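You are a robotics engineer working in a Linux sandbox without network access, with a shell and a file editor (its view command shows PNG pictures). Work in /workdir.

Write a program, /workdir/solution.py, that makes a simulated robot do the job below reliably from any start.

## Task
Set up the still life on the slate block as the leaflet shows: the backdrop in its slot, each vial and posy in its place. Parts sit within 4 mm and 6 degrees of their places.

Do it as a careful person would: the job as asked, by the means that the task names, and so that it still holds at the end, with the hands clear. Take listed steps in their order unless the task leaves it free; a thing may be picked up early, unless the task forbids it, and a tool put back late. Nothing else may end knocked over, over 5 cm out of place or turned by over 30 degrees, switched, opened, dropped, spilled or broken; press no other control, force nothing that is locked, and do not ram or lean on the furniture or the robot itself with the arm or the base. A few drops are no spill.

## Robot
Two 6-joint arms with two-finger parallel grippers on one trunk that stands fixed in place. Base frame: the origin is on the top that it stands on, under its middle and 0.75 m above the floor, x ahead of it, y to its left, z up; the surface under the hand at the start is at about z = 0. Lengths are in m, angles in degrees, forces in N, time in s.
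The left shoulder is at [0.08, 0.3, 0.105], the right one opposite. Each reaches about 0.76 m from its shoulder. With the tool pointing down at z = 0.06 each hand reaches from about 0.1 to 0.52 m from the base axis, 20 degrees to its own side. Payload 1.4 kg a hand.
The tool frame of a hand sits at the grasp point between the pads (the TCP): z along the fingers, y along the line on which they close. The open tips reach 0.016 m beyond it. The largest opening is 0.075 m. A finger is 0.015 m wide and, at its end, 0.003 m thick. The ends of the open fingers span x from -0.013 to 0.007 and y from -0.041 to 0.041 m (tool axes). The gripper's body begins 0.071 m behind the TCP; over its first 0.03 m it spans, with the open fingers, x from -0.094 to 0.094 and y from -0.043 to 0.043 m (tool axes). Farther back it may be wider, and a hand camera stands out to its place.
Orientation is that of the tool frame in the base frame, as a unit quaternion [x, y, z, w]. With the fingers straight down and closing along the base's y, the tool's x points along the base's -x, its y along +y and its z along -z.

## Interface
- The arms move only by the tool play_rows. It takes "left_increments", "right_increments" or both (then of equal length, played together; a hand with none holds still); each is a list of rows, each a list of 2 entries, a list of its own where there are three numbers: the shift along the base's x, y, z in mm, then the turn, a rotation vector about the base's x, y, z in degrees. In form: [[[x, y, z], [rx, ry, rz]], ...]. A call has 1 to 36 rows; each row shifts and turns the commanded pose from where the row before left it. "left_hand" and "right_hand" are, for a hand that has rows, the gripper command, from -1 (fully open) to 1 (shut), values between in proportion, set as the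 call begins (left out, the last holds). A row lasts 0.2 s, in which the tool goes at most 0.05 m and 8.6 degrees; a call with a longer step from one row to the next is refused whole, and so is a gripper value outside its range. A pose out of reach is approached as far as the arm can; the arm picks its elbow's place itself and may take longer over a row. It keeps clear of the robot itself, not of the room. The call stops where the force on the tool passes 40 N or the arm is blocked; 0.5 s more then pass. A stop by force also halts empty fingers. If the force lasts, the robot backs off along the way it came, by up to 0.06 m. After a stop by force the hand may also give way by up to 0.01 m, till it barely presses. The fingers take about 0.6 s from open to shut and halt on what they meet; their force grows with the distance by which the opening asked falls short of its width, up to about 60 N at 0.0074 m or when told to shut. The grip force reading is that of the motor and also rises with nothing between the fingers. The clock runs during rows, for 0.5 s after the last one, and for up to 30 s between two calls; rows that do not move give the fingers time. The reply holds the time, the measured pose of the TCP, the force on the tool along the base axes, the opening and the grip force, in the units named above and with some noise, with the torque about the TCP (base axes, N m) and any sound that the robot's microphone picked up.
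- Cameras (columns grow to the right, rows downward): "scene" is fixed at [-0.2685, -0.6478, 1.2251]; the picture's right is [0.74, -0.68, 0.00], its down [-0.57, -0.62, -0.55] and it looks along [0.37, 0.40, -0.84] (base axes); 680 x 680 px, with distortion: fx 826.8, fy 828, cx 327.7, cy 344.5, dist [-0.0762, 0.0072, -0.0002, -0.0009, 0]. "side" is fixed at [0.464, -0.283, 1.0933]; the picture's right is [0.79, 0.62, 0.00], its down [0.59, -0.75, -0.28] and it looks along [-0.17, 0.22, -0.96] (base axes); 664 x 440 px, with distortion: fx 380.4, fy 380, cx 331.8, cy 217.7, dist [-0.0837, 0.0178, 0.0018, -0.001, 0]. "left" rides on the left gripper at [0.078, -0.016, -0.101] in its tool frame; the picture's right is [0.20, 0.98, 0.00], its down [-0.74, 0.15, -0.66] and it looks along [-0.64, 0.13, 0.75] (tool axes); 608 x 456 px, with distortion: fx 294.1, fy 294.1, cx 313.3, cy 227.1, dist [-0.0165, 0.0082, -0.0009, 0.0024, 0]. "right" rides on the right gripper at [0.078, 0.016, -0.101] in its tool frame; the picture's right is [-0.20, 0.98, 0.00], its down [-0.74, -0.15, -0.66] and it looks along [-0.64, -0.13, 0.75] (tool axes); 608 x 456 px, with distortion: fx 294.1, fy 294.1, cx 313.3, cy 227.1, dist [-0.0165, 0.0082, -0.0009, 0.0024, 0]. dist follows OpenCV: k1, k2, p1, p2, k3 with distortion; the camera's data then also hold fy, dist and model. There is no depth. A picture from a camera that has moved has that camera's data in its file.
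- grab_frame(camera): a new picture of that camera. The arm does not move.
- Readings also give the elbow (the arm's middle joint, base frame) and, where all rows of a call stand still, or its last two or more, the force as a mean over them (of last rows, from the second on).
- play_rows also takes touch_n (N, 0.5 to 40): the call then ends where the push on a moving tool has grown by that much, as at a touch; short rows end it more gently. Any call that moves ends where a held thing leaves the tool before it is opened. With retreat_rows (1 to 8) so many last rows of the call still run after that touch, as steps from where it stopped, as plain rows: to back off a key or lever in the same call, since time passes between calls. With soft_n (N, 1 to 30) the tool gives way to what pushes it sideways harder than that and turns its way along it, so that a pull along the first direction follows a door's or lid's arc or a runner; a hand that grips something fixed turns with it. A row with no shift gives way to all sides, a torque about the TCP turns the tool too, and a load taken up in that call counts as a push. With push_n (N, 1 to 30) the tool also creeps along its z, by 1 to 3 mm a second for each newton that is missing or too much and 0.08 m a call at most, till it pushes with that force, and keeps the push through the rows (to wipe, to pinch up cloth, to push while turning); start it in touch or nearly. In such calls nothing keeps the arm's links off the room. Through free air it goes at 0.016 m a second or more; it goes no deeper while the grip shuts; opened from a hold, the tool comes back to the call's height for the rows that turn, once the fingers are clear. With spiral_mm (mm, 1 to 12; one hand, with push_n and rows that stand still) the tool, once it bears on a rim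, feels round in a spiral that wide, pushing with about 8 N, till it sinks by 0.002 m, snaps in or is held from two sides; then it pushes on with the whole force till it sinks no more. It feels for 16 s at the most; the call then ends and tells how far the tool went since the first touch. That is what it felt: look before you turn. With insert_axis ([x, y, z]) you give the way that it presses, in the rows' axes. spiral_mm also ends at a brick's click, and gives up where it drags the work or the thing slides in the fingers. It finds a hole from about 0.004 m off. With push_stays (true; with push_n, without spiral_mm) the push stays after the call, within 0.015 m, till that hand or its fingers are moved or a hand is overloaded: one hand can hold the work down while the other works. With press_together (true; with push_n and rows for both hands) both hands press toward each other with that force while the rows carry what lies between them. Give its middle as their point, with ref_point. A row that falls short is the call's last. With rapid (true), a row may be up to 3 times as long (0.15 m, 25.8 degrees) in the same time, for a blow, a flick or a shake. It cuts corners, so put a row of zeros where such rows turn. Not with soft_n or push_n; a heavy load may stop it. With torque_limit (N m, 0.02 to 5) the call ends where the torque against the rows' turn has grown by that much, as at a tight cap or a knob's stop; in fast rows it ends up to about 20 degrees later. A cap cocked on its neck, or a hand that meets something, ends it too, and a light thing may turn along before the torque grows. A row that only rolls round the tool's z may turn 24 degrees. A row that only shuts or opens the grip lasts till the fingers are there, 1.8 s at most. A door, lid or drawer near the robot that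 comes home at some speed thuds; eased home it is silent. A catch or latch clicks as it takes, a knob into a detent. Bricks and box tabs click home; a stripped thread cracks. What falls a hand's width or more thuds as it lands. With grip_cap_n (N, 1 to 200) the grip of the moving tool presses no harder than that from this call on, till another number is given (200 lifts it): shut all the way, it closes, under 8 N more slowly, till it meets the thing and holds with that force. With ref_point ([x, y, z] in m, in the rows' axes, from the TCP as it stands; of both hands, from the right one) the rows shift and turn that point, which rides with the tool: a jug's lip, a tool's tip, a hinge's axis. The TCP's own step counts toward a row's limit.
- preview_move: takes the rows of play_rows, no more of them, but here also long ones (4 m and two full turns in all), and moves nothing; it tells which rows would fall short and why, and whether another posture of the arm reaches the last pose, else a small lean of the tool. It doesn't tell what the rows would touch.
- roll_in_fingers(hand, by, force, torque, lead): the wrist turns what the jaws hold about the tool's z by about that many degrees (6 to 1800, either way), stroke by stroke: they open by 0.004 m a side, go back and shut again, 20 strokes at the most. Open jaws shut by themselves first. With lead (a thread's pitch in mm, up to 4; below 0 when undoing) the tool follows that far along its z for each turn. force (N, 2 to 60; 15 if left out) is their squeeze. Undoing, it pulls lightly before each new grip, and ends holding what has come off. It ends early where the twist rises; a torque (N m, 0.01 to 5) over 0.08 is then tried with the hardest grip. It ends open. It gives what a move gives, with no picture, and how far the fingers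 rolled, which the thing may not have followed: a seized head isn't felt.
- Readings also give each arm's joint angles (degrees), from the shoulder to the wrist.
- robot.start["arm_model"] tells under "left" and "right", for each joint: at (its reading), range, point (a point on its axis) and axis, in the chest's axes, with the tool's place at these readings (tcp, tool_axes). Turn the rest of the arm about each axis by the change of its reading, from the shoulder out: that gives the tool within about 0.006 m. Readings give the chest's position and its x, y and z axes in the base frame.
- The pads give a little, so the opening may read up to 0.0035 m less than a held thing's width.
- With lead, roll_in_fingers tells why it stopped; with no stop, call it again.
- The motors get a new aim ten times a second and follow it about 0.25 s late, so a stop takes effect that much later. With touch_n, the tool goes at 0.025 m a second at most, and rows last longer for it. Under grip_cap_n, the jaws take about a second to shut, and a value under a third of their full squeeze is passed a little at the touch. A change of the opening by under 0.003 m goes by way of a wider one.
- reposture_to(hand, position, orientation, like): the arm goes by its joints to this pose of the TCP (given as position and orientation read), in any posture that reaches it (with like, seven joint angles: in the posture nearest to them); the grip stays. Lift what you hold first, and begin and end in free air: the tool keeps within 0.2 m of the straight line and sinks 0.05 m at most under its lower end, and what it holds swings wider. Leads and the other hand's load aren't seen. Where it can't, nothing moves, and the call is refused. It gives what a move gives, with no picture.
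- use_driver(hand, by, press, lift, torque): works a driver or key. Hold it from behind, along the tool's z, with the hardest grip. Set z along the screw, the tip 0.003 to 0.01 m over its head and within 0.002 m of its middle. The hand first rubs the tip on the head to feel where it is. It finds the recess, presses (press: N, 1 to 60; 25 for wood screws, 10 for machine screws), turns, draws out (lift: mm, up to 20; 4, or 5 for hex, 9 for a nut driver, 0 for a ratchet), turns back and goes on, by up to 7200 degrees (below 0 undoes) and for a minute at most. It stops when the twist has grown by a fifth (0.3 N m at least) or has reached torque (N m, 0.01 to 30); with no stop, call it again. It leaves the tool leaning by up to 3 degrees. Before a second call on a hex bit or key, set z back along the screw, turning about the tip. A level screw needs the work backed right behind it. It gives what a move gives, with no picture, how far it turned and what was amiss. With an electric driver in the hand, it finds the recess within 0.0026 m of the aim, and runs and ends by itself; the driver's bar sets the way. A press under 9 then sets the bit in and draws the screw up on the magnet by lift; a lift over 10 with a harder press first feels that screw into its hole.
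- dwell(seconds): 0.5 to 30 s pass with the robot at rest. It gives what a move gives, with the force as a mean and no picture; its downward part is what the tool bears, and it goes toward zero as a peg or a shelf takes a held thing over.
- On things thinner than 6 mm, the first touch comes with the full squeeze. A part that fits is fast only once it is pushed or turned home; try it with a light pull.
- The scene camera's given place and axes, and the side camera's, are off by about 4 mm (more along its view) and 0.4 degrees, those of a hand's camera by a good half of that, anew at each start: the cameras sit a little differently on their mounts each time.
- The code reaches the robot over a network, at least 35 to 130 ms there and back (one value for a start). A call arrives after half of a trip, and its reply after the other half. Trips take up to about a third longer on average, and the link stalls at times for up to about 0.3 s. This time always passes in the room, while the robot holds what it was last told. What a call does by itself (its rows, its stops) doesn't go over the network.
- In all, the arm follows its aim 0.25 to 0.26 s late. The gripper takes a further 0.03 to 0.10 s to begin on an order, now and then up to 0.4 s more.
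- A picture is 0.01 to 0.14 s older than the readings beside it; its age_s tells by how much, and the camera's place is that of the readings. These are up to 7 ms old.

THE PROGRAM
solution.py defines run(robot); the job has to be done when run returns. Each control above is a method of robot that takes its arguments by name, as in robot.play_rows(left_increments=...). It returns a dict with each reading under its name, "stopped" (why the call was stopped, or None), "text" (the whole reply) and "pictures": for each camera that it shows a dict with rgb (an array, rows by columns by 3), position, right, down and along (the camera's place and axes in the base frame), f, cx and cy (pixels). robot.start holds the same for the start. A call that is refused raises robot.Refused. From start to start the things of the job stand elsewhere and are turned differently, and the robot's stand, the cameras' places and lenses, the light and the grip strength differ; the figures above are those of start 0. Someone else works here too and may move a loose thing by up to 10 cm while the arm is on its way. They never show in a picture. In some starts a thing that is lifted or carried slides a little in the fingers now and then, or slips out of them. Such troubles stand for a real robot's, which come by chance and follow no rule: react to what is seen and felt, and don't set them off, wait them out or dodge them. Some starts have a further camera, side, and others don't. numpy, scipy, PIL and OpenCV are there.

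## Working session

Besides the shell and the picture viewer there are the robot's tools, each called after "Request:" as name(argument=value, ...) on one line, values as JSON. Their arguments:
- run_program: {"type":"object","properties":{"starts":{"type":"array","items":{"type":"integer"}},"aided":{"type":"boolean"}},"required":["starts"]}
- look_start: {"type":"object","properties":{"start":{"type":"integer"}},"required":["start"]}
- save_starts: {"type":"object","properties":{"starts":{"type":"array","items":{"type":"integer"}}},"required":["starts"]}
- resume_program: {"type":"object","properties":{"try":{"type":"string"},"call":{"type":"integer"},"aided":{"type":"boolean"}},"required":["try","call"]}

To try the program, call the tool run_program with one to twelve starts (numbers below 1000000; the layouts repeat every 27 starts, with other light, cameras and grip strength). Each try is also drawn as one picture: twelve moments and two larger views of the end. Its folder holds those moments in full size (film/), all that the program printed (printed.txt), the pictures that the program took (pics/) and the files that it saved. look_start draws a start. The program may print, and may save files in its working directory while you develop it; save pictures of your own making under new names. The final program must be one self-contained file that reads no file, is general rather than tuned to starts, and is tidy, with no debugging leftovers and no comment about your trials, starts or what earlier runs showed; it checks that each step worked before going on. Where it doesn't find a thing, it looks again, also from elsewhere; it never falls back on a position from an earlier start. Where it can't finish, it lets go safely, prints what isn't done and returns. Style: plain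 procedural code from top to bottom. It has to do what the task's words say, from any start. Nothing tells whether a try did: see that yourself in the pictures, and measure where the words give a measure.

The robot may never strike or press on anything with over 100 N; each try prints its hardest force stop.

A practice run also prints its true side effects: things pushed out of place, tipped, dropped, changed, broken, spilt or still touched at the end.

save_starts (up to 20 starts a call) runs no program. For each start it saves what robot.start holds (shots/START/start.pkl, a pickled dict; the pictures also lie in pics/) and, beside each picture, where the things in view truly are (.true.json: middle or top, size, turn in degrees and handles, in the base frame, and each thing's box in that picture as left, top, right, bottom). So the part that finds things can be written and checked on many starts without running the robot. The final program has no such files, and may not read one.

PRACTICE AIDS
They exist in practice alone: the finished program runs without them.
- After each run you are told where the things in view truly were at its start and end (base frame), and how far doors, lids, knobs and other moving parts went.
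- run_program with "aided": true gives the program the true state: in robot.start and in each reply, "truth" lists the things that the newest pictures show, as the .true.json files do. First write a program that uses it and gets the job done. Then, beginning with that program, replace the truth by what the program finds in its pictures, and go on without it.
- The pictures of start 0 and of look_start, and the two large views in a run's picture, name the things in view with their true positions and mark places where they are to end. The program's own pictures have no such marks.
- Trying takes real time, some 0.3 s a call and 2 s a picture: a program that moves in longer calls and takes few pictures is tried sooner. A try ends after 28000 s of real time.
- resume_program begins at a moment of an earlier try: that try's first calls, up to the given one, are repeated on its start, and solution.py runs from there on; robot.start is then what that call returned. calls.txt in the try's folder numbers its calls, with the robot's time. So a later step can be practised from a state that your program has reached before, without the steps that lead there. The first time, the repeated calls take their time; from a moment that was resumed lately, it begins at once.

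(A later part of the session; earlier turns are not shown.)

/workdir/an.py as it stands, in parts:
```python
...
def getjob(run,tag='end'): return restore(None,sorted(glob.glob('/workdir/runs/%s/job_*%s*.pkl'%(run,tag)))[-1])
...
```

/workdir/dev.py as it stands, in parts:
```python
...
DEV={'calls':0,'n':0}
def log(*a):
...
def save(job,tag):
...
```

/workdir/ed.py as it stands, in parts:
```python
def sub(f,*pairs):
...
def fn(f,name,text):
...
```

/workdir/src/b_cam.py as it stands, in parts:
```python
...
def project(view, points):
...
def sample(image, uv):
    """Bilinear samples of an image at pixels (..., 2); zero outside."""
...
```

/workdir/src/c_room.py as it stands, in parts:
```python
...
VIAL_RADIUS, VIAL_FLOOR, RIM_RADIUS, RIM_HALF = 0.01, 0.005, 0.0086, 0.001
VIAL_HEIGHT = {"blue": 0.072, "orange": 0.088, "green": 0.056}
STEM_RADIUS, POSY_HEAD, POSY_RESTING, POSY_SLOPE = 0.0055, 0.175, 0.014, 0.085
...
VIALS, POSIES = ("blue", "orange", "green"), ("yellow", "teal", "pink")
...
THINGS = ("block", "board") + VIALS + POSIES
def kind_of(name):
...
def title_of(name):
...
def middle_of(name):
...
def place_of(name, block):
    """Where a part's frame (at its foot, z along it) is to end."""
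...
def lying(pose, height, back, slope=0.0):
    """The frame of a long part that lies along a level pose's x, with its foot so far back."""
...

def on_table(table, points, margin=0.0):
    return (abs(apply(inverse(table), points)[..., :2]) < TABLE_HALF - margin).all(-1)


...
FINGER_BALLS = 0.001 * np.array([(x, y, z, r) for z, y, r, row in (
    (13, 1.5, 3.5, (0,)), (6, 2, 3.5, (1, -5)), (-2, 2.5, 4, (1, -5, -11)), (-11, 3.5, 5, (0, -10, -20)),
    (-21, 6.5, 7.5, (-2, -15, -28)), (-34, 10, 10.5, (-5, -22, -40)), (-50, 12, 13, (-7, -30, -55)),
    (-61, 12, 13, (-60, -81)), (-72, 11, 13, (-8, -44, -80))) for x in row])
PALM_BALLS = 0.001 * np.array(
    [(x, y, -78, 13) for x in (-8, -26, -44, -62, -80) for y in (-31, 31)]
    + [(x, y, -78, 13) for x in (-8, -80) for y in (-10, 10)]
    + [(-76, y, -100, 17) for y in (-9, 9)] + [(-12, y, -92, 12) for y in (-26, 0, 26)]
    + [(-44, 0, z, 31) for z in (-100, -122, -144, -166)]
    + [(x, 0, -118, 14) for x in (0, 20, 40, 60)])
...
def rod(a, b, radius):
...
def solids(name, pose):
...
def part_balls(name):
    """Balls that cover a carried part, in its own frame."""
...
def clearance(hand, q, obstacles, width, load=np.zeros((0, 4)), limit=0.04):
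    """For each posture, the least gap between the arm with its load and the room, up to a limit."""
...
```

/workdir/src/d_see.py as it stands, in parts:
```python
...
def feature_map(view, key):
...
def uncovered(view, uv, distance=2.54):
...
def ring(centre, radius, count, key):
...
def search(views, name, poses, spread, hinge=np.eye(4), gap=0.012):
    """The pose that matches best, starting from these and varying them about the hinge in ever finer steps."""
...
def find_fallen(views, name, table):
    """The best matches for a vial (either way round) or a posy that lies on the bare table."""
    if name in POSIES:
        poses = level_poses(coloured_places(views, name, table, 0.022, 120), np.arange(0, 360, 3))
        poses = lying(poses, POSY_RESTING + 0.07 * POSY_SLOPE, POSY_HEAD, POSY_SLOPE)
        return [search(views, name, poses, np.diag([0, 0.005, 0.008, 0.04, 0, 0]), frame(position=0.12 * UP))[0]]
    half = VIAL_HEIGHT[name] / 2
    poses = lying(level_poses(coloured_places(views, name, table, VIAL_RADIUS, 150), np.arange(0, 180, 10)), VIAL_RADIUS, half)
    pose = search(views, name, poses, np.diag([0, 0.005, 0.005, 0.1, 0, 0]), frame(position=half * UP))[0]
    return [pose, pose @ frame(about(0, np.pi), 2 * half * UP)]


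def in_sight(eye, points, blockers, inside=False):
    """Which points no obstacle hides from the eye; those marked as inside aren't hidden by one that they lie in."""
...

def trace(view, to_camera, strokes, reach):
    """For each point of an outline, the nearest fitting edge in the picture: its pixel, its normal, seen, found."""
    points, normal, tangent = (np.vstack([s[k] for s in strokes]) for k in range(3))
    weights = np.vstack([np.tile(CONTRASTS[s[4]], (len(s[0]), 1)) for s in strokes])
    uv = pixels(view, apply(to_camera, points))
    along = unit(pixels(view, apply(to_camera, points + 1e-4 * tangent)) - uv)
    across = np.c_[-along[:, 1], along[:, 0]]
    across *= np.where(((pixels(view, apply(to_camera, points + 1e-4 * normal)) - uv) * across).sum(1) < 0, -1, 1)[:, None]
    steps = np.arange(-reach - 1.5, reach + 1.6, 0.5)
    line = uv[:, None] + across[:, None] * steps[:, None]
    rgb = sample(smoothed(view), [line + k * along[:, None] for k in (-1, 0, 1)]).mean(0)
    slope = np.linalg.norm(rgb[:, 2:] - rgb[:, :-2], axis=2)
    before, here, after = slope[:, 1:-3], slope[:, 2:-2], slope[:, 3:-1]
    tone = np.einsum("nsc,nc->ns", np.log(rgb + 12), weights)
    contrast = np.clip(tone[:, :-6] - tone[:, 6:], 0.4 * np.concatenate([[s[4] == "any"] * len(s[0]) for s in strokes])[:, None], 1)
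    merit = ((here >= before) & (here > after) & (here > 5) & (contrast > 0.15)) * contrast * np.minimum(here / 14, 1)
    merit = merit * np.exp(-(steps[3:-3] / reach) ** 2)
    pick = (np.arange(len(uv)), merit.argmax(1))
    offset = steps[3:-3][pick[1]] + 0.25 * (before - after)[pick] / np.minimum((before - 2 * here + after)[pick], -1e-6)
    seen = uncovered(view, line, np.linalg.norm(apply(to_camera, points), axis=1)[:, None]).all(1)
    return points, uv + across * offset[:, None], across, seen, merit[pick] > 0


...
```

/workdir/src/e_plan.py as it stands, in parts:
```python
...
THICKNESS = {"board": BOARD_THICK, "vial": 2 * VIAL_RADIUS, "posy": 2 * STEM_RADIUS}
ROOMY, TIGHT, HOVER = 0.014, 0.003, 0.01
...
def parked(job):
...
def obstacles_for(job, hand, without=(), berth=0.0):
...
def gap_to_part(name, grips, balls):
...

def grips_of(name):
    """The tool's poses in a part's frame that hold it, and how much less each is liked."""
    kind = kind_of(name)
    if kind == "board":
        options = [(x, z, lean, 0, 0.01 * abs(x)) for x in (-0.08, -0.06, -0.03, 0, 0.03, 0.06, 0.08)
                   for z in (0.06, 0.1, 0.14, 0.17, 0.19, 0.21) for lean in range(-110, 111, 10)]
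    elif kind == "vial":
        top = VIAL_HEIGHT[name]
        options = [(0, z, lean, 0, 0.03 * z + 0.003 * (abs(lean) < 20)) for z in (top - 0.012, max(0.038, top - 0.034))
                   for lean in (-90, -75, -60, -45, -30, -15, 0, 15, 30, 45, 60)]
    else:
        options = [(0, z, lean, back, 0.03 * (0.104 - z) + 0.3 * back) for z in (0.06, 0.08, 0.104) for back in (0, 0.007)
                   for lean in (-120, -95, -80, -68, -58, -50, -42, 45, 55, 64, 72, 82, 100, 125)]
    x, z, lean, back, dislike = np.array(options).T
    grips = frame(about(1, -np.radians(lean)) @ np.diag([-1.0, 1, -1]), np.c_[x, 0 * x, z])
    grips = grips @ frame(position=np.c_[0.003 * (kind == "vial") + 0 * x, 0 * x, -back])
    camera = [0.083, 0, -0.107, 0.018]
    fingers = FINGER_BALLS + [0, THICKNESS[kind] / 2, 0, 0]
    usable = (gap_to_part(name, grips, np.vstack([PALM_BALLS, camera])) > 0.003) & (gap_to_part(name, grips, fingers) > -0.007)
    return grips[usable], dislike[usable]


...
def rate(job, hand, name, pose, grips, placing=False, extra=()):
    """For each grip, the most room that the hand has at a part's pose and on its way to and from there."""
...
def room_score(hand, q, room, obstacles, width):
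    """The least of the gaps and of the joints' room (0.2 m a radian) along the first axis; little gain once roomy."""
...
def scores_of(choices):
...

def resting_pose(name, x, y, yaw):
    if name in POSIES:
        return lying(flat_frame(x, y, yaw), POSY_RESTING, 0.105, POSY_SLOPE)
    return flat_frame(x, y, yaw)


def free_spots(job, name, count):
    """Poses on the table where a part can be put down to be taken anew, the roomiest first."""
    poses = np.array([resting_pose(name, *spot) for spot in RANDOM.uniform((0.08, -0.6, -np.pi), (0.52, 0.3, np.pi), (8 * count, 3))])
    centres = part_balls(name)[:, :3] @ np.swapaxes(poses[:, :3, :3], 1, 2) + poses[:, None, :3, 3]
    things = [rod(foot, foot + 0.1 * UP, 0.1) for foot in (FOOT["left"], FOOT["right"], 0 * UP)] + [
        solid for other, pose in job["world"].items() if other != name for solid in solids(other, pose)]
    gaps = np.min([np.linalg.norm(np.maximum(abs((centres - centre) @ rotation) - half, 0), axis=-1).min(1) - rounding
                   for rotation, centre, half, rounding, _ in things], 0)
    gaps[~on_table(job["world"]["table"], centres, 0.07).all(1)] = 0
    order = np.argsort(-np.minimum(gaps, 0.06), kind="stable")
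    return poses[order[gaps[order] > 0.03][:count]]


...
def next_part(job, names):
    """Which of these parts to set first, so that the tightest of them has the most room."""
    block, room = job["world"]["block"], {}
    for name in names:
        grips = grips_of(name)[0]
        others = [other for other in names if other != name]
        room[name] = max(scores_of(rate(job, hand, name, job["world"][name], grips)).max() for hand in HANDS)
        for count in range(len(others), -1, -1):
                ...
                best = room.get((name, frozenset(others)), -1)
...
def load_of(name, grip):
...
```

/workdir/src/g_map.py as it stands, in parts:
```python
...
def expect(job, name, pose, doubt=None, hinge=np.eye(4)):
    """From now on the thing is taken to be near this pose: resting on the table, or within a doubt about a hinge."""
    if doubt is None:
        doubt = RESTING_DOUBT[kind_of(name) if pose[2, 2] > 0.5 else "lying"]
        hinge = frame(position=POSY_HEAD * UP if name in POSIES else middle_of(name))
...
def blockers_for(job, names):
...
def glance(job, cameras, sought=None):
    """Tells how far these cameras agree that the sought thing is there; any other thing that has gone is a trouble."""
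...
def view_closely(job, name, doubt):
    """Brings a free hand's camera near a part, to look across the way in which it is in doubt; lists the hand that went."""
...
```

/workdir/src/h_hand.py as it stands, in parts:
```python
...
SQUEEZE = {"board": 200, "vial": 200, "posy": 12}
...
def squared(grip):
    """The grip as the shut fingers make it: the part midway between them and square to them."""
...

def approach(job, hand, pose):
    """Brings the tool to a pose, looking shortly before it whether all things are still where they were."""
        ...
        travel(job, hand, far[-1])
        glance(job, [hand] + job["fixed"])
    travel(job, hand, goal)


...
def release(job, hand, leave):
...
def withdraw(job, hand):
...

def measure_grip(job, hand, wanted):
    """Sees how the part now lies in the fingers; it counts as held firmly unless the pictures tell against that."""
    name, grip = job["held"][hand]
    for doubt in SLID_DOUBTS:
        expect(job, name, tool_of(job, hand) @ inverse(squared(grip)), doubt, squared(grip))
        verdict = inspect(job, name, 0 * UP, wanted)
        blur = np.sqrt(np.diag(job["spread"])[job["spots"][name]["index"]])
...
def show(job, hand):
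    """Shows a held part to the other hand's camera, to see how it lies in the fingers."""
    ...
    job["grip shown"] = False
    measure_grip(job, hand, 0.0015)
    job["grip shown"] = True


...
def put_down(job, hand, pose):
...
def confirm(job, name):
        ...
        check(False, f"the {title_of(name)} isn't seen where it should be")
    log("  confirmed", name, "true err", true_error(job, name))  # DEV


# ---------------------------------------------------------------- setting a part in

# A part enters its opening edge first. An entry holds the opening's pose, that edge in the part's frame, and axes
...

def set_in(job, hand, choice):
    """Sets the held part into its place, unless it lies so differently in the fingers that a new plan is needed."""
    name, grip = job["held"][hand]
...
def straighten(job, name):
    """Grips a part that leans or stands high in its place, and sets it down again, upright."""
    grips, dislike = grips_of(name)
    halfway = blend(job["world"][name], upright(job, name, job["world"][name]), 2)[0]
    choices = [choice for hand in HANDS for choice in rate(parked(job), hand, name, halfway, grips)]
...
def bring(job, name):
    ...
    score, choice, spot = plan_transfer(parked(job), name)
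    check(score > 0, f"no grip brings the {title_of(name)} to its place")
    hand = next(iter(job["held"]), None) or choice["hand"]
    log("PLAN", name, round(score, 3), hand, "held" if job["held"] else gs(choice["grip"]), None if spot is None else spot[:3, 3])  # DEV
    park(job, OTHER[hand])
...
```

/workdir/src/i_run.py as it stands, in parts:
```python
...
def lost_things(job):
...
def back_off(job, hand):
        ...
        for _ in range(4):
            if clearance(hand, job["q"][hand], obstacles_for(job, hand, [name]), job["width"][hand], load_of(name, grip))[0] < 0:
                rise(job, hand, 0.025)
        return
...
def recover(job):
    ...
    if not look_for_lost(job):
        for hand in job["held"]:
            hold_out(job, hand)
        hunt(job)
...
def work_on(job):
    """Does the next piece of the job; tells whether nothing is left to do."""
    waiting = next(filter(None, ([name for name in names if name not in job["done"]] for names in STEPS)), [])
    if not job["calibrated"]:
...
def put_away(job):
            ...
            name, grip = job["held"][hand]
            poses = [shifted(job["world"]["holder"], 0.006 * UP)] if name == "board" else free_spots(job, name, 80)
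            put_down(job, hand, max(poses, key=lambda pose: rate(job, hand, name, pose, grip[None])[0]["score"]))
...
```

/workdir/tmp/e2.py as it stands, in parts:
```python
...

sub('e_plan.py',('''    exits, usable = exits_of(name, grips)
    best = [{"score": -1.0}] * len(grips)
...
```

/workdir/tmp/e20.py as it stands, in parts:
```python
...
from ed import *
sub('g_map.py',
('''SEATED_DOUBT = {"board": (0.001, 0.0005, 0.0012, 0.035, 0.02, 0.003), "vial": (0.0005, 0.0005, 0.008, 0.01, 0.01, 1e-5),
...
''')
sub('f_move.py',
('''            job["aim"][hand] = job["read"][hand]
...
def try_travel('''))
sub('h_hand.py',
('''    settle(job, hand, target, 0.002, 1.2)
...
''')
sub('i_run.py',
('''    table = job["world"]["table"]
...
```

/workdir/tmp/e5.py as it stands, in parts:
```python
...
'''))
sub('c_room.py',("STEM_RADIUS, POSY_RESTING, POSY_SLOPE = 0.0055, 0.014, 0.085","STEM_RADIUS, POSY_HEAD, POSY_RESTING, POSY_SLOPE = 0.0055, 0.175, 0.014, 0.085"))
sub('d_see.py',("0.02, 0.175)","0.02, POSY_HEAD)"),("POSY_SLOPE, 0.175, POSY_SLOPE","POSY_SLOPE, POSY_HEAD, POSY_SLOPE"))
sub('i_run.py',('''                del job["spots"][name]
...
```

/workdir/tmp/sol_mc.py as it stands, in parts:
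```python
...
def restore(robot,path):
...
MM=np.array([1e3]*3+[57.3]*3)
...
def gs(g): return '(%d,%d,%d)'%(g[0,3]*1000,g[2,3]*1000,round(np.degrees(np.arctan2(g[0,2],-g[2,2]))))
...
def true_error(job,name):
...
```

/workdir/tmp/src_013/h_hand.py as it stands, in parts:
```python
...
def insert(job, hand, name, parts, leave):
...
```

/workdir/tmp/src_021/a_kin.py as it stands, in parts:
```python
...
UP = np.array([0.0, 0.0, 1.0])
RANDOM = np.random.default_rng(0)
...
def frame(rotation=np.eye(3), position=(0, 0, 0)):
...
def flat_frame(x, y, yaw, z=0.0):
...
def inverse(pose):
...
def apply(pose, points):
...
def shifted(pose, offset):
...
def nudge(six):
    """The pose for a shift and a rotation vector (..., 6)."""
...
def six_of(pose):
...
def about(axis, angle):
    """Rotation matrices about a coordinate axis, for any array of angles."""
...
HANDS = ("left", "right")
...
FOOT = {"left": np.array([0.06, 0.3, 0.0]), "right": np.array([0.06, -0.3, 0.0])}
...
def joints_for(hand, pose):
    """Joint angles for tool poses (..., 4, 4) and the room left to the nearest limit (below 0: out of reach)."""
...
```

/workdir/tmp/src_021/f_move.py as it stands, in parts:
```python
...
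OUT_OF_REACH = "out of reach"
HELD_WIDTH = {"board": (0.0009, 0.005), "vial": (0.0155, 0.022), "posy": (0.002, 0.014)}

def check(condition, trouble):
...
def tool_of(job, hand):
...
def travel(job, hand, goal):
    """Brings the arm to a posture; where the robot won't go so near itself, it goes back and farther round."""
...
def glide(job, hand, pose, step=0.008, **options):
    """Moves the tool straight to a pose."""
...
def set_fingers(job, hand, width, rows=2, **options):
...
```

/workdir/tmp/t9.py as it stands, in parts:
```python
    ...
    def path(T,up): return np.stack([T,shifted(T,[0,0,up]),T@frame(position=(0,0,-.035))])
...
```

```bash
cd /workdir && cat > tmp/t62.py <<'E'
exec(open('/workdir/an.py').read())
def more(name,leans,backs,zs):
    top=VIAL_HEIGHT[name]; kind='vial'
    options=[(0,z,lean,b,0) for z in zs(top) for lean in leans for b in backs]
    x, z, lean, back, dislike = np.array(options).T
    grips = frame(about(1, -np.radians(lean)) @ np.diag([-1.0, 1, -1]), np.c_[x, 0 * x, z])
    grips = grips @ frame(position=np.c_[0.003 * (kind == "vial") + 0 * x, 0 * x, -back])
    camera = [0.083, 0, -0.107, 0.018]
    fingers = FINGER_BALLS + [0, THICKNESS[kind] / 2, 0, 0]
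    usable = (gap_to_part(name, grips, np.vstack([PALM_BALLS, camera])) > 0.003) & (gap_to_part(name, grips, fingers) > -0.007)
    return grips[usable]
for run,name in (('023_start109','orange'),('023_start120','blue'),('023_start133','orange')):
    job=parked(getjob(run,'end')); goal=place_of(name,job['world']['block'])
    sets={'old':grips_of(name)[0],'ext':more(name,(-120,-105,-90,-75,-60,-45,-30,30,45,60,75,90),(0,.006),lambda t:(t-.012,max(.038,t-.034)))}
    for k,G in sets.items():
        t=np.array([scores_of(rate(job,h,name,job['world'][name],G)) for h in HANDS]); p=np.array([scores_of(rate(job,h,name,goal,G,True)) for h in HANDS])
        print(run,k,len(G),'take',t.max(1).round(4)*1e3,[gs(G[i]) for i in t.argmax(1)],'direct',np.minimum(t,p).max(1)*1e3)
        R=np.random.default_rng(1); out=[]
        while len(out)<40:
            x,y,a=R.uniform((.15,-.35,-3.14),(.5,.3,3.14)); pose=lying(flat_frame(x,y,a),.01,.04); c=apply(pose,part_balls(name)[:,:3])
            if min(np.linalg.norm(np.maximum(abs((c-ce)@r)-h,0),axis=-1).min()-ro for r,ce,h,ro,_ in obstacles_for(job,'left',[name]))<.012: continue
            t=np.array([scores_of(rate(job,h,name,pose,G)) for h in HANDS]); out.append((t.max(),np.minimum(t,p).max()))
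        out=np.array(out); print('   MC take>0 %.2f >3 %.2f direct>0 %.2f >3 %.2f'%((out[:,0]>0).mean(),(out[:,0]>.003).mean(),(out[:,1]>0).mean(),(out[:,1]>.003).mean()))
E
OMP_NUM_THREADS=1 python tmp/t62.py
```

```text
023_start109 old 22 take [-1000. -1000.] ['(0,79,-90)', '(0,79,-90)'] direct [-1000. -1000.]
   MC take>0 0.65 >3 0.23 direct>0 0.50 >3 0.12
023_start109 ext 48 take [-1000. -1000.] ['(1,78,-120)', '(1,78,-120)'] direct [-1000. -1000.]
   MC take>0 0.90 >3 0.78 direct>0 0.53 >3 0.20
023_start120 old 22 take [-1000.      1.1] ['(0,63,-90)', '(0,41,-90)'] direct [-1000. -1000.]
   MC take>0 0.85 >3 0.35 direct>0 0.65 >3 0.35
023_start120 ext 48 take [4.7 8.5] ['(6,39,-105)', '(6,37,-120)'] direct [-1000. -1000.]
   MC take>0 0.95 >3 0.93 direct>0 0.70 >3 0.65
023_start133 old 22 take [-1000.      1.9] ['(0,79,-90)', '(0,56,-90)'] direct [-1000. -1000.]
   MC take>0 0.82 >3 0.35 direct>0 0.57 >3 0.30
023_start133 ext 48 take [-1000.      6.7] ['(1,78,-120)', '(6,55,-105)'] direct [-1000.      -1.78]
   MC take>0 0.93 >3 0.90 direct>0 0.68 >3 0.55
```

```bash
cd /workdir && cat > tmp/t63.py <<'E'
exec(open('/workdir/an.py').read())
def rimc(view,name,pose,blockers):
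    top=VIAL_HEIGHT[name]*UP; eye=view['pose'][:3,3]
    points=apply(pose,[ring(top,r,24,'')[0] for r in (RIM_RADIUS,.003)])
    uv=project(view,points); off=apply(inverse(pose),eye)-top
    seen=(uncovered(view,uv,np.linalg.norm(off))&in_sight(eye,points,blockers)).all(0)
    size=RIM_RADIUS*view['f'][0]*off[2]/(off@off)
    if seen.sum()<16 or size<2: return None
    val=sample(feature_map(view,'light'),uv[:,seen])
    return size,np.median(val[0])-np.median(val[1])
for run,tag in (('023_start114','415_pink'),('023_start114','570_yellow'),('023_start114','211_green'),('023_start114','cal'),('023_start70','cal'),('023_start83','cal'),('023_start109','256_trouble'),('023_start113','255_blue'),('023_start126','cal')):
    job=restore(None,sorted(glob.glob('/workdir/runs/%s/job_*%s*.pkl'%(run,tag)))[0])
    for name in VIALS:
        out=[]
        for v in job['views']:
            for flip in (0,1):
                pose=job['world'][name]@(frame(about(0,np.pi),VIAL_HEIGHT[name]*UP) if flip else np.eye(4))
                if name in job['done'] and name not in v['seated'] or name in v['gripped'] or name in [n for n,_ in job['held'].values()]: continue
                r=rimc(v,name,pose,blockers_for(job,[name]))
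                if r: out.append((r[0],'%s%.0f:%.1f'%('F' if flip else '',*r)))
        print(run[4:],tag,name,round(job['world'][name][2,2]),*[o for _,o in sorted(out)[::-1][:11]])
E
OMP_NUM_THREADS=1 python tmp/t63.py
```

```text
start114 415_pink blue 1 4:0.7 4:0.7 4:0.7 4:0.7 4:0.7 4:0.6 4:0.6 4:0.2 4:0.0 4:-0.0 3:-0.1
start114 415_pink orange 1 4:3.1 4:3.1 4:3.1 4:3.1 4:3.1 4:3.1 4:2.9 3:2.0
start114 415_pink green 1 7:3.8 5:3.8 3:2.2
start114 570_yellow blue 1 11:0.2 10:-0.2
start114 570_yellow orange 1
start114 570_yellow green 1
start114 211_green blue 0 4:-0.0
start114 211_green orange 1 8:3.2 7:3.7 7:3.3 7:3.2 7:3.1 7:3.1 7:3.1 7:3.1 7:3.0 3:1.9 3:1.9
start114 211_green green 1
start114 cal blue 1 13:2.7 7:3.1 7:2.7 7:2.6 7:2.5 6:2.5 5:2.3 4:2.4 3:2.1 3:2.1 3:2.0
start114 cal orange 1 7:3.2 7:3.1 7:3.1 7:3.0 7:3.5 5:2.8 5:3.1 5:3.4 4:2.7 4:3.3 3:1.9
start114 cal green 1 8:2.7 6:3.1 6:3.1 6:3.0 6:3.0 6:3.3 4:2.5 3:2.2 3:2.1 3:2.1 3:2.1
start70 cal blue 1 13:3.2 9:0.6 7:2.4 7:2.6 6:2.8 6:2.7 5:2.7 3:2.5 3:1.9 3:1.9
start70 cal orange 1 7:3.7 7:3.4 6:2.6 5:2.8 5:3.0 5:3.0 4:3.1 3:1.8 3:1.7 2:2.5
start70 cal green 1 6:3.3 6:3.2 6:3.0 6:2.9 4:2.6 3:2.7 2:2.5 2:1.3 2:1.3 2:1.3
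start83 cal blue 1 8:2.6 6:2.6 5:2.2 4:2.3 4:3.9 3:1.6 3:2.2 3:2.2 3:2.1 3:2.0 3:1.9
start83 cal orange 1 10:1.3 7:2.8 6:2.7 5:4.7 3:2.0 3:1.9 3:1.9 3:2.1 3:2.0 3:1.9
start83 cal green 1 5:3.2 5:2.9 3:2.6 3:2.9 3:2.9 3:2.7 3:2.3 3:2.1 3:2.0 3:1.9 3:1.9
start109 256_trouble blue 1 11:3.3 11:3.2 8:3.3 6:2.8 4:1.8 3:2.9
start109 256_trouble orange 0 6:-0.0 6:0.0 5:0.1 4:0.0
start109 256_trouble green 1 10:4.7 9:4.7 5:3.0 5:3.0 5:3.0 5:3.0
start113 255_blue blue 1
start113 255_blue orange 1 5:3.3 3:2.8 3:2.7 3:2.6 3:2.6 3:2.6 3:2.6 3:2.6 3:2.6 3:2.6 3:2.6
start113 255_blue green 1 5:3.3 5:3.1 5:3.2 3:2.7 3:2.7 3:2.7 3:2.7 3:2.6 3:2.6 3:2.6 3:2.6
start126 cal blue 1 14:3.1 13:3.8 9:4.9 9:4.9 9:2.7 6:2.5 6:2.7 5:2.8 5:2.7 5:2.6 4:3.0
start126 cal orange 1 11:5.1 5:3.8 5:3.6 4:3.3 3:2.0 3:2.0 3:2.0 3:2.0 3:3.0 2:1.6 2:1.4
start126 cal green 1 8:3.5 5:3.2 5:3.2 5:3.0 4:5.0 4:3.0 3:2.2 3:2.1 3:2.1 3:2.1 3:2.1
```

```bash
cd /workdir && cp -r src tmp/src_023 && cat > tmp/t64.py <<'E'
exec(open('/workdir/an.py').read())
def find_in_fingers(views, name, tool, grip):
    swing = np.pi if name in POSIES else 1.0
    grips = grip @ nudge(RANDOM.uniform(-1, 1, (40000, 6)) * [0.06, 0, 0.06, 0, swing, 0])
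    grips = grips[gap_to_part(name, grips, FINGER_BALLS[:9]) < 0][:12000]
    return inverse(search(views, name, tool @ inverse(grips), np.diag([0.006, 0, 0.006, 0, 0.1, 0]), grip)[0]) @ tool
files=[f for r in ('023_start123','020_start45','020_start43','023_start70','023_start83','023_start126','020_start46','020_start47','023_start113') for f in sorted(glob.glob('/workdir/runs/%s/job_*.pkl'%r)) if f.split('_')[-1][:-4] in THINGS]
for f in files:
    try: job=restore(None,f)
    except Exception as e: print(f,e); continue
    hand,(name,grip)=next(iter(job['held'].items()))
    views=[v for v in job['views'] if name in v['gripped'] and abs(v['robot'][0][hand]-job['q'][hand]).max()<.01]
    t=time.time(); g=find_in_fingers(views,name,tool_of(job,hand),squared(grip)); d=six_of(inverse(grip)@g)*MM
    if abs(d).max()>5: print(f[14:],len(views),{v['name'] for v in views},d[[0,2,4]].round(),'%.1fs'%(time.time()-t),true_error(dict(job,world={**job['world'],name:tool_of(job,hand)@inverse(g)}),name))
print(len(files))
E
OMP_NUM_THREADS=1 python tmp/t64.py | sed 's/  */ /g'
```

```text
023_start123/job_093_board.pkl 4 {'scene', 'side', 'left', 'right'} [16. -4. -1.] 0.4s [-1.2 0.7 17.4] tilt 1.3/1
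023_start123/job_313_orange.pkl 4 {'left', 'side', 'scene', 'right'} [ 3. -8. 4.] 0.3s [-0.3 0.9 -7.4] tilt 4.4/0
023_start123/job_406_pink.pkl 3 {'side', 'scene', 'right'} [-2. 4. 6.] 0.4s [ 9.2 2.1 -0.7] tilt 5.8/0
023_start123/job_485_teal.pkl 3 {'side', 'scene', 'left'} [-14. 7. -1.] 0.4s [ 0.6 -2.2 15.9] tilt 0.7/0
023_start123/job_510_teal.pkl 3 {'side', 'scene', 'left'} [11. -1. -1.] 0.4s [ 1. -2.7 -12.7] tilt 1.3/1
023_start123/job_604_yellow.pkl 6 {'left', 'side', 'scene', 'right'} [ 39. 16. -61.] 0.7s [ 3.6 -19.7 1.7] tilt 63.3/112
023_start123/job_652_yellow.pkl 10 {'left', 'side', 'scene', 'right'} [ 9. 8. 29.] 1.0s [ 8.1 -58.1 60.2] tilt 32.9/115
020_start45/job_171_blue.pkl 4 {'left', 'side', 'scene', 'right'} [ 5. -4. -5.] 0.2s [-1.4 2.5 -7.9] tilt 5.5/1
020_start45/job_210_orange.pkl 4 {'scene', 'side', 'left', 'right'} [-3. 4. 5.] 0.2s [-0.9 -1.8 -0.4] tilt 4.9/1
020_start45/job_251_green.pkl 3 {'side', 'scene', 'right'} [-26. 23. -8.] 0.2s [ 1.5 -0.5 35.3] tilt 8.1/4
020_start45/job_261_green.pkl 3 {'side', 'scene', 'right'} [-24. 21. -8.] 0.2s [ 1.1 -1. 31.5] tilt 9.3/5
020_start45/job_301_yellow.pkl 4 {'scene', 'side', 'left', 'right'} [-11. 15. -7.] 0.3s [-4.8 -7.7 18.8] tilt 7.2/1
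020_start43/job_102_board.pkl 3 {'side', 'scene', 'left'} [-60. 18. -39.] 0.3s [113.9 0.5 -7.9] tilt 39.6/1
020_start43/job_180_blue.pkl 3 {'side', 'scene', 'left'} [-5. -3. 9.] 0.2s [0. 2.8 1.4] tilt 7.3/1
020_start43/job_254_green.pkl 3 {'side', 'scene', 'left'} [ 5. -1. -4.] 0.2s [ 1. -0.9 -3.6] tilt 3.7/1
020_start43/job_412_teal.pkl 3 {'side', 'scene', 'left'} [ 53. -36. -3.] 0.3s [ 2.2 -3.7 -62.7] tilt 3.2/0
020_start43/job_416_teal.pkl 3 {'side', 'scene', 'left'} [ 3. -7. 2.] 0.4s [-0. 3.8 -3.5] tilt 2.4/1
020_start43/job_420_teal.pkl 3 {'side', 'scene', 'left'} [ 2. -14. 0.] 0.4s [ 0.5 1.5 -5.7] tilt 0.2/0
020_start43/job_424_teal.pkl 3 {'side', 'scene', 'left'} [ 2. -7. 3.] 0.4s [ 0.3 4.2 -2. ] tilt 2.3/0
020_start43/job_428_teal.pkl 6 {'side', 'scene', 'left'} [ 54. -34. -3.] 0.7s [ 2.1 -5.7 -58.4] tilt 3.7/0
020_start43/job_432_teal.pkl 3 {'side', 'scene', 'left'} [10. -9. 1.] 0.4s [ 0.6 1.6 -6.9] tilt 1.7/0
020_start43/job_436_teal.pkl 3 {'side', 'scene', 'left'} [ 4. -17. 0.] 0.4s [ 1.2 1.8 -4.3] tilt 0.2/0
020_start43/job_440_teal.pkl 3 {'side', 'scene', 'left'} [ 11. -10. 2.] 0.4s [ 1. 1.5 -5.5] tilt 0.1/0
020_start43/job_444_teal.pkl 3 {'side', 'scene', 'left'} [ 6. -18. 1.] 0.4s [ 1.6 1.2 -4.6] tilt 1.4/1
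020_start43/job_448_teal.pkl 3 {'side', 'scene', 'left'} [ 11. -10. 1.] 0.4s [ 1.5 1.7 -6.1] tilt 1.6/1
020_start43/job_452_teal.pkl 3 {'side', 'scene', 'left'} [ 5. -17. -1.] 0.4s [ 0.5 1.6 -4. ] tilt 0.5/0
020_start43/job_456_teal.pkl 3 {'side', 'scene', 'left'} [ 9. -9. 1.] 0.4s [ 1.5 1.7 -5.1] tilt 0.3/1
020_start43/job_460_teal.pkl 6 {'side', 'scene', 'left'} [11. -8. 1.] 0.7s [ 1. 0.7 -5.7] tilt 0.4/0
020_start43/job_560_pink.pkl 3 {'side', 'scene', 'left'} [ 0. 8. -9.] 0.3s [ 2. -2.2 -0.1] tilt 1.0/0
020_start43/job_568_pink.pkl 3 {'side', 'scene', 'left'} [ 9. 8. 10.] 0.3s [ 3.6 -9.9 -7.1] tilt 0.2/10
023_start70/job_105_board.pkl 3 {'side', 'scene', 'left'} [-11. 13. 4.] 0.2s [9.7 0.8 8.1] tilt 2.2/1
023_start70/job_156_blue.pkl 3 {'side', 'scene', 'left'} [-10. 13. 16.] 0.1s [ 5.3 -6.5 -5.2] tilt 15.4/1
023_start70/job_192_orange.pkl 3 {'side', 'scene', 'left'} [ 9. 9. -13.] 0.2s [ 1.1 -4.5 -3.2] tilt 12.5/1
023_start70/job_229_green.pkl 3 {'side', 'scene', 'left'} [ 6. -5. -3.] 0.1s [ 0.9 2.5 -7.8] tilt 3.1/1
023_start70/job_352_pink.pkl 4 {'left', 'side', 'scene', 'right'} [-14. -2. -5.] 0.3s [ 1.3 0.9 -14. ] tilt 5.9/1
023_start70/job_378_pink.pkl 8 {'left', 'side', 'scene', 'right'} [ 3. 16. 11.] 0.7s [15.3 -5. 3.8] tilt 10.5/0
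023_start70/job_443_yellow.pkl 4 {'side', 'scene', 'left', 'right'} [-6. 3. 1.] 0.5s [ 2. -2.4 -1.8] tilt 0.9/1
023_start70/job_524_teal.pkl 3 {'side', 'scene', 'left'} [ 4. -6. 2.] 0.3s [ 0.1 4.7 -1.6] tilt 2.4/0
023_start70/job_547_teal.pkl 6 {'side', 'scene', 'left'} [ 5. -7. 2.] 0.6s [-0.4 4.2 -3.1] tilt 2.5/0
023_start83/job_090_board.pkl 3 {'side', 'scene', 'left'} [-8. -1. 2.] 0.3s [ 13.8 0.2 -12.8] tilt 4.3/0
023_start83/job_105_board.pkl 3 {'side', 'scene', 'left'} [-12. -2. -1.] 0.3s [ 8.5 0. -9.9] tilt 2.0/1
023_start83/job_170_blue.pkl 3 {'side', 'scene', 'left'} [-8. 10. 14.] 0.2s [ 1. -5.5 -3.5] tilt 14.2/1
023_start83/job_205_orange.pkl 3 {'side', 'scene', 'left'} [ 12. 19. -19.] 0.2s [ 1.1 -11.1 -0.3] tilt 18.1/1
023_start83/job_241_green.pkl 3 {'side', 'scene', 'left'} [-13. 10. -7.] 0.2s [-0.8 2.4 15.6] tilt 6.4/1
023_start83/job_319_yellow.pkl 4 {'left', 'side', 'scene', 'right'} [ -9. -11. -7.] 0.4s [-6.3 14. 12.8] tilt 6.2/0
023_start83/job_343_yellow.pkl 4 {'left', 'side', 'scene', 'right'} [-15. -11. -4.] 0.5s [-7.6 15.3 12.9] tilt 3.5/0
023_start83/job_420_teal.pkl 3 {'side', 'scene', 'left'} [ 22. -23. -0.] 0.4s [ -2.7 4.8 -31.7] tilt 0.7/1
023_start83/job_445_teal.pkl 3 {'side', 'scene', 'left'} [ 16. -27. 2.] 0.4s [ -4. 10. -30.8] tilt 2.4/0
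023_start83/job_523_pink.pkl 3 {'side', 'scene', 'left'} [11. 1. 3.] 0.4s [ 2.5 -7. -6.2] tilt 3.3/1
023_start83/job_548_pink.pkl 6 {'side', 'scene', 'left'} [10. 2. 3.] 0.7s [ 2.6 -6.4 -4.4] tilt 3.4/1
023_start126/job_257_green.pkl 3 {'side', 'scene', 'right'} [-24. 21. -7.] 0.2s [ 1.3 0.2 31.5] tilt 7.6/4
023_start126/job_267_green.pkl 3 {'side', 'scene', 'right'} [-24. 23. -5.] 0.2s [ 0.6 -0.4 32.4] tilt 8.0/4
023_start126/job_446_yellow.pkl 4 {'scene', 'side', 'left', 'right'} [-2. 7. 4.] 0.5s [-0.8 -7.5 1.1] tilt 1.2/4
020_start46/job_106_board.pkl 4 {'left', 'side', 'scene', 'right'} [35. 25. 26.] 0.4s [-12.9 -0. 74.6] tilt 24.8/1
020_start46/job_201_blue.pkl 4 {'left', 'side', 'scene', 'right'} [ 1. -5. -2.] 0.3s [-1.3 3.2 -2.3] tilt 2.7/1
020_start46/job_240_orange.pkl 4 {'left', 'side', 'scene', 'right'} [-4. -4. 8.] 0.3s [-1.2 1.3 0. ] tilt 7.5/0
020_start46/job_278_green.pkl 3 {'side', 'scene', 'left'} [-12. 8. -9.] 0.2s [ 0.3 4.3 14.3] tilt 9.2/0
020_start46/job_363_yellow.pkl 4 {'left', 'side', 'scene', 'right'} [ 3. -6. 2.] 0.5s [-1.1 2.2 -5.2] tilt 2.9/1
020_start46/job_445_teal.pkl 4 {'left', 'side', 'scene', 'right'} [ 62. -28. -4.] 0.4s [ -0.7 -3.6 -66. ] tilt 3.3/0
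020_start46/job_527_pink.pkl 3 {'side', 'scene', 'left'} [-0. 6. -1.] 0.4s [ 0.2 -3.1 4.8] tilt 0.6/1
020_start47/job_154_blue.pkl 4 {'scene', 'side', 'left', 'right'} [ 3. -20. 14.] 0.3s [ -0.8 1.8 -16.3] tilt 13.0/0
020_start47/job_193_orange.pkl 4 {'scene', 'side', 'left', 'right'} [-6. -4. 9.] 0.3s [-0.9 2.1 0.8] tilt 9.5/1
020_start47/job_230_green.pkl 3 {'side', 'scene', 'right'} [-31. 29. -8.] 0.2s [-0.1 -1.4 42.2] tilt 7.6/2
020_start47/job_240_green.pkl 3 {'side', 'scene', 'right'} [-28. 26. -7.] 0.2s [ 0.7 -2. 38.8] tilt 8.2/2
020_start47/job_391_teal.pkl 6 {'scene', 'side', 'left', 'right'} [ 6. 2. -1.] 0.5s [-0. -2.6 -3.4] tilt 0.9/0
023_start113/job_255_blue.pkl 4 {'scene', 'side', 'left', 'right'} [ 7. -4. -12.] 0.2s [-0.3 3.6 2. ] tilt 11.7/0
023_start113/job_333_green.pkl 3 {'side', 'scene', 'right'} [-15. 11. -10.] 0.2s [-0.2 3.4 16.9] tilt 9.8/1
023_start113/job_407_yellow.pkl 4 {'scene', 'side', 'left', 'right'} [-29. 0. 10.] 0.6s [ -1.3 -10.4 -24.2] tilt 8.4/2
023_start113/job_488_teal.pkl 6 {'scene', 'side', 'left', 'right'} [14. 1. -4.] 0.7s [ 1.4 -4.9 -5.4] tilt 2.9/1
023_start113/job_533_pink.pkl 3 {'side', 'scene', 'right'} [ 0. -1. 11.] 0.5s [0.1 2.1 4.2] tilt 10.6/0
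023_start113/job_554_pink.pkl 6 {'side', 'scene', 'right'} [-15. -2. -7.] 0.9s [ -0. 0.3 -13. ] tilt 6.9/2
93
```

```bash
cd /workdir && cat > tmp/e1.py <<'E'
import sys; sys.path.insert(0,'/workdir')
from ed import *
sub('e_plan.py',
('''def grips_of(name):
    """The tool's poses in a part's frame that hold it, and how much less each is liked."""''',
'''def grips_of(name, pose=np.eye(4)):
    """The tool's poses in a part's frame that hold it, with more for a fallen vial, and how much less each is liked."""'''),
('''        options = [(0, z, lean, 0, 0.03 * z + 0.003 * (abs(lean) < 20)) for z in (top - 0.012, max(0.038, top - 0.034))
                   for lean in (-90, -75, -60, -45, -30, -15, 0, 15, 30, 45, 60)]
''','''        ways = itertools.product(range(-90, 61, 15), (0,)) if stands(pose) else itertools.product(range(-120, 91, 10), (0, 0.006))
        options = [(0, z, lean, back, 0.03 * z + 0.003 * (abs(lean) < 20) + 0.2 * back) for lean, back in ways
                   for z in (top - 0.012, max(0.038, top - 0.034))]
'''),
('''    grips, dislike = grips_of(name)
    for _, grip in job["held"].values():''','''    grips, dislike = grips_of(name, job["world"][name])
    for _, grip in job["held"].values():'''),
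('''        grips = grips_of(name)[0]
''','''        grips = grips_of(name, job["world"][name])[0]
'''))
fn('e_plan.py','resting_pose','''
def elbow_room(job, name, poses):
    """For each of a part's poses, its gap to all else; none near the table's edge."""
    centres = part_balls(name)[:, :3] @ np.swapaxes(poses[:, :3, :3], 1, 2) + poses[:, None, :3, 3]
    things = [rod(foot, foot + 0.1 * UP, 0.1) for foot in (FOOT["left"], FOOT["right"], 0 * UP)] + [
        solid for other, pose in job["world"].items() if other != name for solid in solids(other, pose)]
    gaps = np.min([np.linalg.norm(np.maximum(abs((centres - centre) @ rotation) - half, 0), axis=-1).min(1) - rounding
                   for rotation, centre, half, rounding, _ in things], 0)
    return gaps * on_table(job["world"]["table"], centres, 0.07).all(1)
''')
fn('e_plan.py','free_spots','''
def free_spots(job, name, count):
    """Poses on the table where a part can be put down to be taken anew, the roomiest first."""
    poses = np.array([flat_frame(*spot) for spot in RANDOM.uniform((0.08, -0.6, -np.pi), (0.52, 0.3, np.pi), (8 * count, 3))])
    if name in POSIES:
        poses = lying(poses, POSY_RESTING, 0.105, POSY_SLOPE)
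    elif not stands(job["world"][name]):
        poses[::2] = lying(poses[::2], VIAL_RADIUS, 0)
    gaps = elbow_room(job, name, poses)
    order = np.argsort(-np.minimum(gaps, 0.06), kind="stable")
    return poses[order[gaps[order] > 0.03][:count]]
''')
sub('c_room.py',('''def on_table(''','''def stands(pose):
    return pose[2, 2] > 0.5


def end_for_end(name, pose):
    return pose @ frame(about(1, np.pi), 2 * middle_of(name))


def on_table('''))
sub('g_map.py',('kind_of(name) if pose[2, 2] > 0.5 else','kind_of(name) if stands(pose) else'))
sub('d_see.py',('[pose, pose @ frame(about(0, np.pi), 2 * half * UP)]','[pose, end_for_end(name, pose)]'),
('''def trace(''','''def mouth_vote(view, name, pose, blockers):
    """Above 0 if a vial's top shows the pale rim of a mouth, below 0 if it looks like a foot; the nearer, the more so."""
    top, eye = VIAL_HEIGHT[name] * UP, view["pose"][:3, 3]
    points, offset = apply(pose, [ring(top, radius, 24, "")[0] for radius in (RIM_RADIUS, 0.003)]), apply(inverse(pose), eye) - top
    uv, size = project(view, points), RIM_RADIUS * view["f"][0] * offset[2] / (offset @ offset)
    seen = (uncovered(view, uv, np.linalg.norm(offset)) & in_sight(eye, points, blockers)).all(0)
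    if seen.sum() < 16 or size < 2:
        return 0
    rim, middle = np.median(sample(feature_map(view, "light"), uv[:, seen]), 1)
    return size * np.clip(rim - middle - 0.9, -1, 1)


def trace('''))
sub('f_move.py',('"posy": (0.002, 0.014)','"posy": (0.0009, 0.014)'))
sub('h_hand.py',
('''        glance(job, [hand] + job["fixed"])
    travel(job, hand, goal)
''','''        check(not barely_held(job, hand), f"the {hand} hand has nearly lost its hold")
        glance(job, [hand] + job["fixed"])
    travel(job, hand, goal)
'''),
('''def approach(''','''def barely_held(job, hand):
    """Whether a posy has slipped to the very edge of the pads."""
    return hand in job["held"] and job["held"][hand][0] in POSIES and job["width"][hand] < 0.0035


def approach('''),
('''    measure_grip(job, hand, 0.0015)
    job["grip shown"] = True
''','''    if (measure_grip(job, hand, 0.0015) < 0 or barely_held(job, hand)) and job["held"][hand][0] != "board":
        lay_aside(job, hand)
    job["grip shown"] = True


def lay_aside(job, hand):
    """Lets a part go as low as can be over a free spot, however it lies in the fingers; it has to be found anew."""
    name, grip = job["held"][hand]
    yaw, lean, roll = RANDOM.uniform(-1, 1, (3, 12000)) * [[np.pi], [1.3], [np.pi if name == "board" else 0.4]]
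    tools = frame(about(2, yaw) @ about(1, np.pi + lean) @ about(2, roll), RANDOM.uniform((0.1, -0.5, 0), (0.5, 0.3, 0), (12000, 3)))
    load, leave = np.vstack([load_of(name, grip), (0, 0, 0, 0.02)]), frame(position=-0.08 * UP)
    tools = shifted(tools, np.outer(0.006 - (tools[:, 2, :3] @ load[:, :3].T - load[:, 3]).min(1), UP))
    room = room_score(hand, *joints_for(hand, np.stack([tools, tools @ leave])), obstacles_for(job, hand, [name]), 0.03)
    check(room.max() > TIGHT, f"there is no room to lay the {title_of(name)} down")
    parts = tools[room > TIGHT] @ inverse(grip)
    part = parts[np.argmax(np.minimum(elbow_room(job, name, parts), 0.08) - parts[:, 2] @ np.r_[middle_of(name), 1])]
    log("LAY ASIDE", name, part[:3, 3] * 1000, part[:3, 2])  # DEV
    travel(job, hand, joints_for(hand, part @ grip @ leave)[0])
    set_fingers(job, hand, 0.0, grip_cap_n=SQUEEZE[kind_of(name)] / 2)
    glide(job, hand, part @ grip, 0.005)
    release(job, hand, leave)
    withdraw(job, hand)
'''),
('''    log("  confirmed", name''','''    if name in VIALS and name in job["spots"] and not stands(job["world"][name]):
        tell_ends(job, name)
    log("  confirmed", name'''),
('''# ---------------------------------------------------------------- setting a part in
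''','''def tell_ends(job, name):
    """Looks along a fallen vial, to see which of its ends is the mouth."""
    vote = 0
    for _ in range(5):
        axis = job["world"][name][:3, 2]
        cameras = view_closely(job, name, np.eye(3) - np.outer(axis, axis)) + job["fixed"]
        glance(job, cameras, name)
        pose, blockers = job["world"][name], blockers_for(job, [name])
        vote += sum(mouth_vote(view, name, pose, blockers) - mouth_vote(view, name, end_for_end(name, pose), blockers)
                    for view in job["views"][-len(cameras):])
        log("  ENDS", name, vote, [(view["name"], round(mouth_vote(view, name, pose, blockers), 1), round(mouth_vote(view, name, end_for_end(name, pose), blockers), 1)) for view in job["views"][-len(cameras):]])  # DEV
        if vote < -6:
            expect(job, name, end_for_end(name, pose))
            vote = 0
        if vote > 12:
            break


# ---------------------------------------------------------------- setting a part in
'''),
('''        measure_grip(job, hand, wanted)
        save(job, name)  # DEV
        if not job["grip known"] and not job["grip shown"]:
''','''        known = measure_grip(job, hand, wanted) >= 0 and job["grip known"]
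        save(job, name)  # DEV
        if barely_held(job, hand) or not (known or job["grip shown"]):
'''),
('''    check(score > 0, f"no grip brings the {title_of(name)} to its place")
    hand = next(iter(job["held"]), None) or choice["hand"]
''','''    hand = next(iter(job["held"]), None) or choice.get("hand")
    if score <= 0 and job["held"] and name != "board":
        return lay_aside(job, hand)
    check(score > 0, f"no grip brings the {title_of(name)} to its place")
'''),
('''    set_in(job, hand, choice)
''','''    return set_in(job, hand, choice)
'''))
sub('i_run.py',
('''            if clearance(hand, job["q"][hand], obstacles_for(job, hand, [name]), job["width"][hand], load_of(name, grip))[0] < 0:
''','''            gap = clearance(hand, job["q"][hand], obstacles_for(job, hand, [name]), job["width"][hand], load_of(name, grip))[0]
            if gap < 0 and joints_for(hand, shifted(tool_of(job, hand), 0.025 * UP))[1] > -0.02:
'''),
('''    waiting = next(filter(''','''    check(not lost_things(job), "to be found again: " + ", ".join(map(title_of, lost_things(job))))
    waiting = next(filter('''),
('''    for hand in job["held"]:
        show(job, hand)''','''    for hand in list(job["held"]):
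        show(job, hand)'''),
('''            name, grip = job["held"][hand]
            poses = [shifted(job["world"]["holder"], 0.006 * UP)] if name == "board" else free_spots(job, name, 80)
            put_down(job, hand, max(poses, key=lambda pose: rate(job, hand, name, pose, grip[None])[0]["score"]))
''','''            lay_aside(job, hand)
'''))
E
python tmp/e1.py && python build.py dev.py && cat fake.py | head -120
```

```text
# kinematic stand-in with oracle sight: catches crashes and planning failures
import sys,os; sys.path[:0]=['/workdir']
from tools import load,full_world,LAY
exec(compile(open('/workdir/solution.py').read(),'/workdir/solution.py','exec'))
os.makedirs('/workdir/tmp/dry',exist_ok=True); os.chdir('/workdir/tmp/dry')
class Fake:
    Refused=KeyError
    def __init__(s,n):
        s.start=load(n); s.r={k:v for k,v in s.start.items() if k!='pictures'}; s.W=full_world(n); s.r['stopped']=None; s.r['text']=''; s.pics=0; s.worst=1
        s.T={h:frame(Rotation.from_quat(s.r[h+'_orientation']).as_matrix(),s.r[h+'_position']) for h in HANDS}; s.q={h:motor_angles(h,s.T[h]) for h in HANDS}
    def dwell(s,**kw): return dict(s.r)
    def play_rows(s,**kw):
        for h in HANDS:
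            rows=kw.get(h+'_increments',[]); assert len(rows)<=36
            for d,r in rows:
                assert np.linalg.norm(d)<50 and np.linalg.norm(r)<8.6
                s.T[h]=frame(turn(np.radians(r))@s.T[h][:3,:3],s.T[h][:3,3]+np.array(d)/1000); s.r['clock']+=.2
                q=motor_angles(h,s.T[h]); t=weight_torques(h,q); D=STICTION+STICTION_UNDER_LOAD*abs(t); q=q+SAG*t; s.q[h]=np.clip(s.q[h],q-.85*D,q+.85*D)
            if h+'_hand' in kw: s.r[h+'_width']=(1-kw[h+'_hand'])*.0375 or THICKNESS[kind_of(CUR[0])]-.001
            T=motor_pose(h,s.q[h]); s.r[h+'_position']=T[:3,3]; s.r[h+'_orientation']=Rotation.from_matrix(T[:3,:3]).as_quat()
        s.r['clock']+=.6; return dict(s.r)
STIFFNESS=STIFFNESS*30
CUR=[None]; Wrap=lambda r:r
def save(*a): pass
LOGS=[]
def log(*a): LOGS.append(a)
def take_view(job,name,*a): job['robot'].pics+=1; job['views']=job['views'][-9:]+[dict(name=name,number=job['robot'].pics)]
def follow_bystanders(job): pass
def find_lost(job,views):
    for n in lost_things(job): expect(job,n,job['robot'].W[n])
    return True
def doubt_at(job,name,point): return np.diag([1,.5,.2])*RANDOM.choice((.0009,.003))**2
def find_all(job):
    for n,P in job['robot'].W.items():
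        if n in THINGS: expect(job,n,P)
        else: job['world'][n]=P
    return True
def sight(job,v,n): return 1
def adjust(job): pass
def search(v,n,p,*a,**k): return p[0],1
_rg=reach_and_grip
def reach_and_grip(job,name,*a): CUR[0]=name; return _rg(job,name,*a)
_fw=find_way
def find_way(*a):
    t=time.time(); w=_fw(*a)
    if time.time()-t>2 or w is None: print('   slow way %.1fs'%(time.time()-t),CUR,w is not None,sys._getframe(2).f_code.co_name,clearance(a[0],np.array(a[1:3]),*a[3:6])*1000)
    return w
for s in (LAY[int(sys.argv[1])::2] if len(sys.argv)==2 else map(int,sys.argv[2:])):
    f=Fake(s); t=time.time(); LOGS.clear(); import io,contextlib; o=io.StringIO()
    with contextlib.redirect_stdout(o): run(f)
    print(o.getvalue().strip().split('\n')[-1][:40],o.getvalue().count('slow'),end=' '); print(s,'clock %d pics %d cpu %d plans %d'%(f.r['clock'],f.pics,time.time()-t,sum(a[0]=='PLAN' for a in LOGS)),{str(a[1:]) for a in LOGS if a[0]=='TROUBLE'},'MB',resource.getrusage(0).ru_maxrss//1024,flush=True)
    if sys.argv[1]=='v': [print(*a) for a in LOGS]
```

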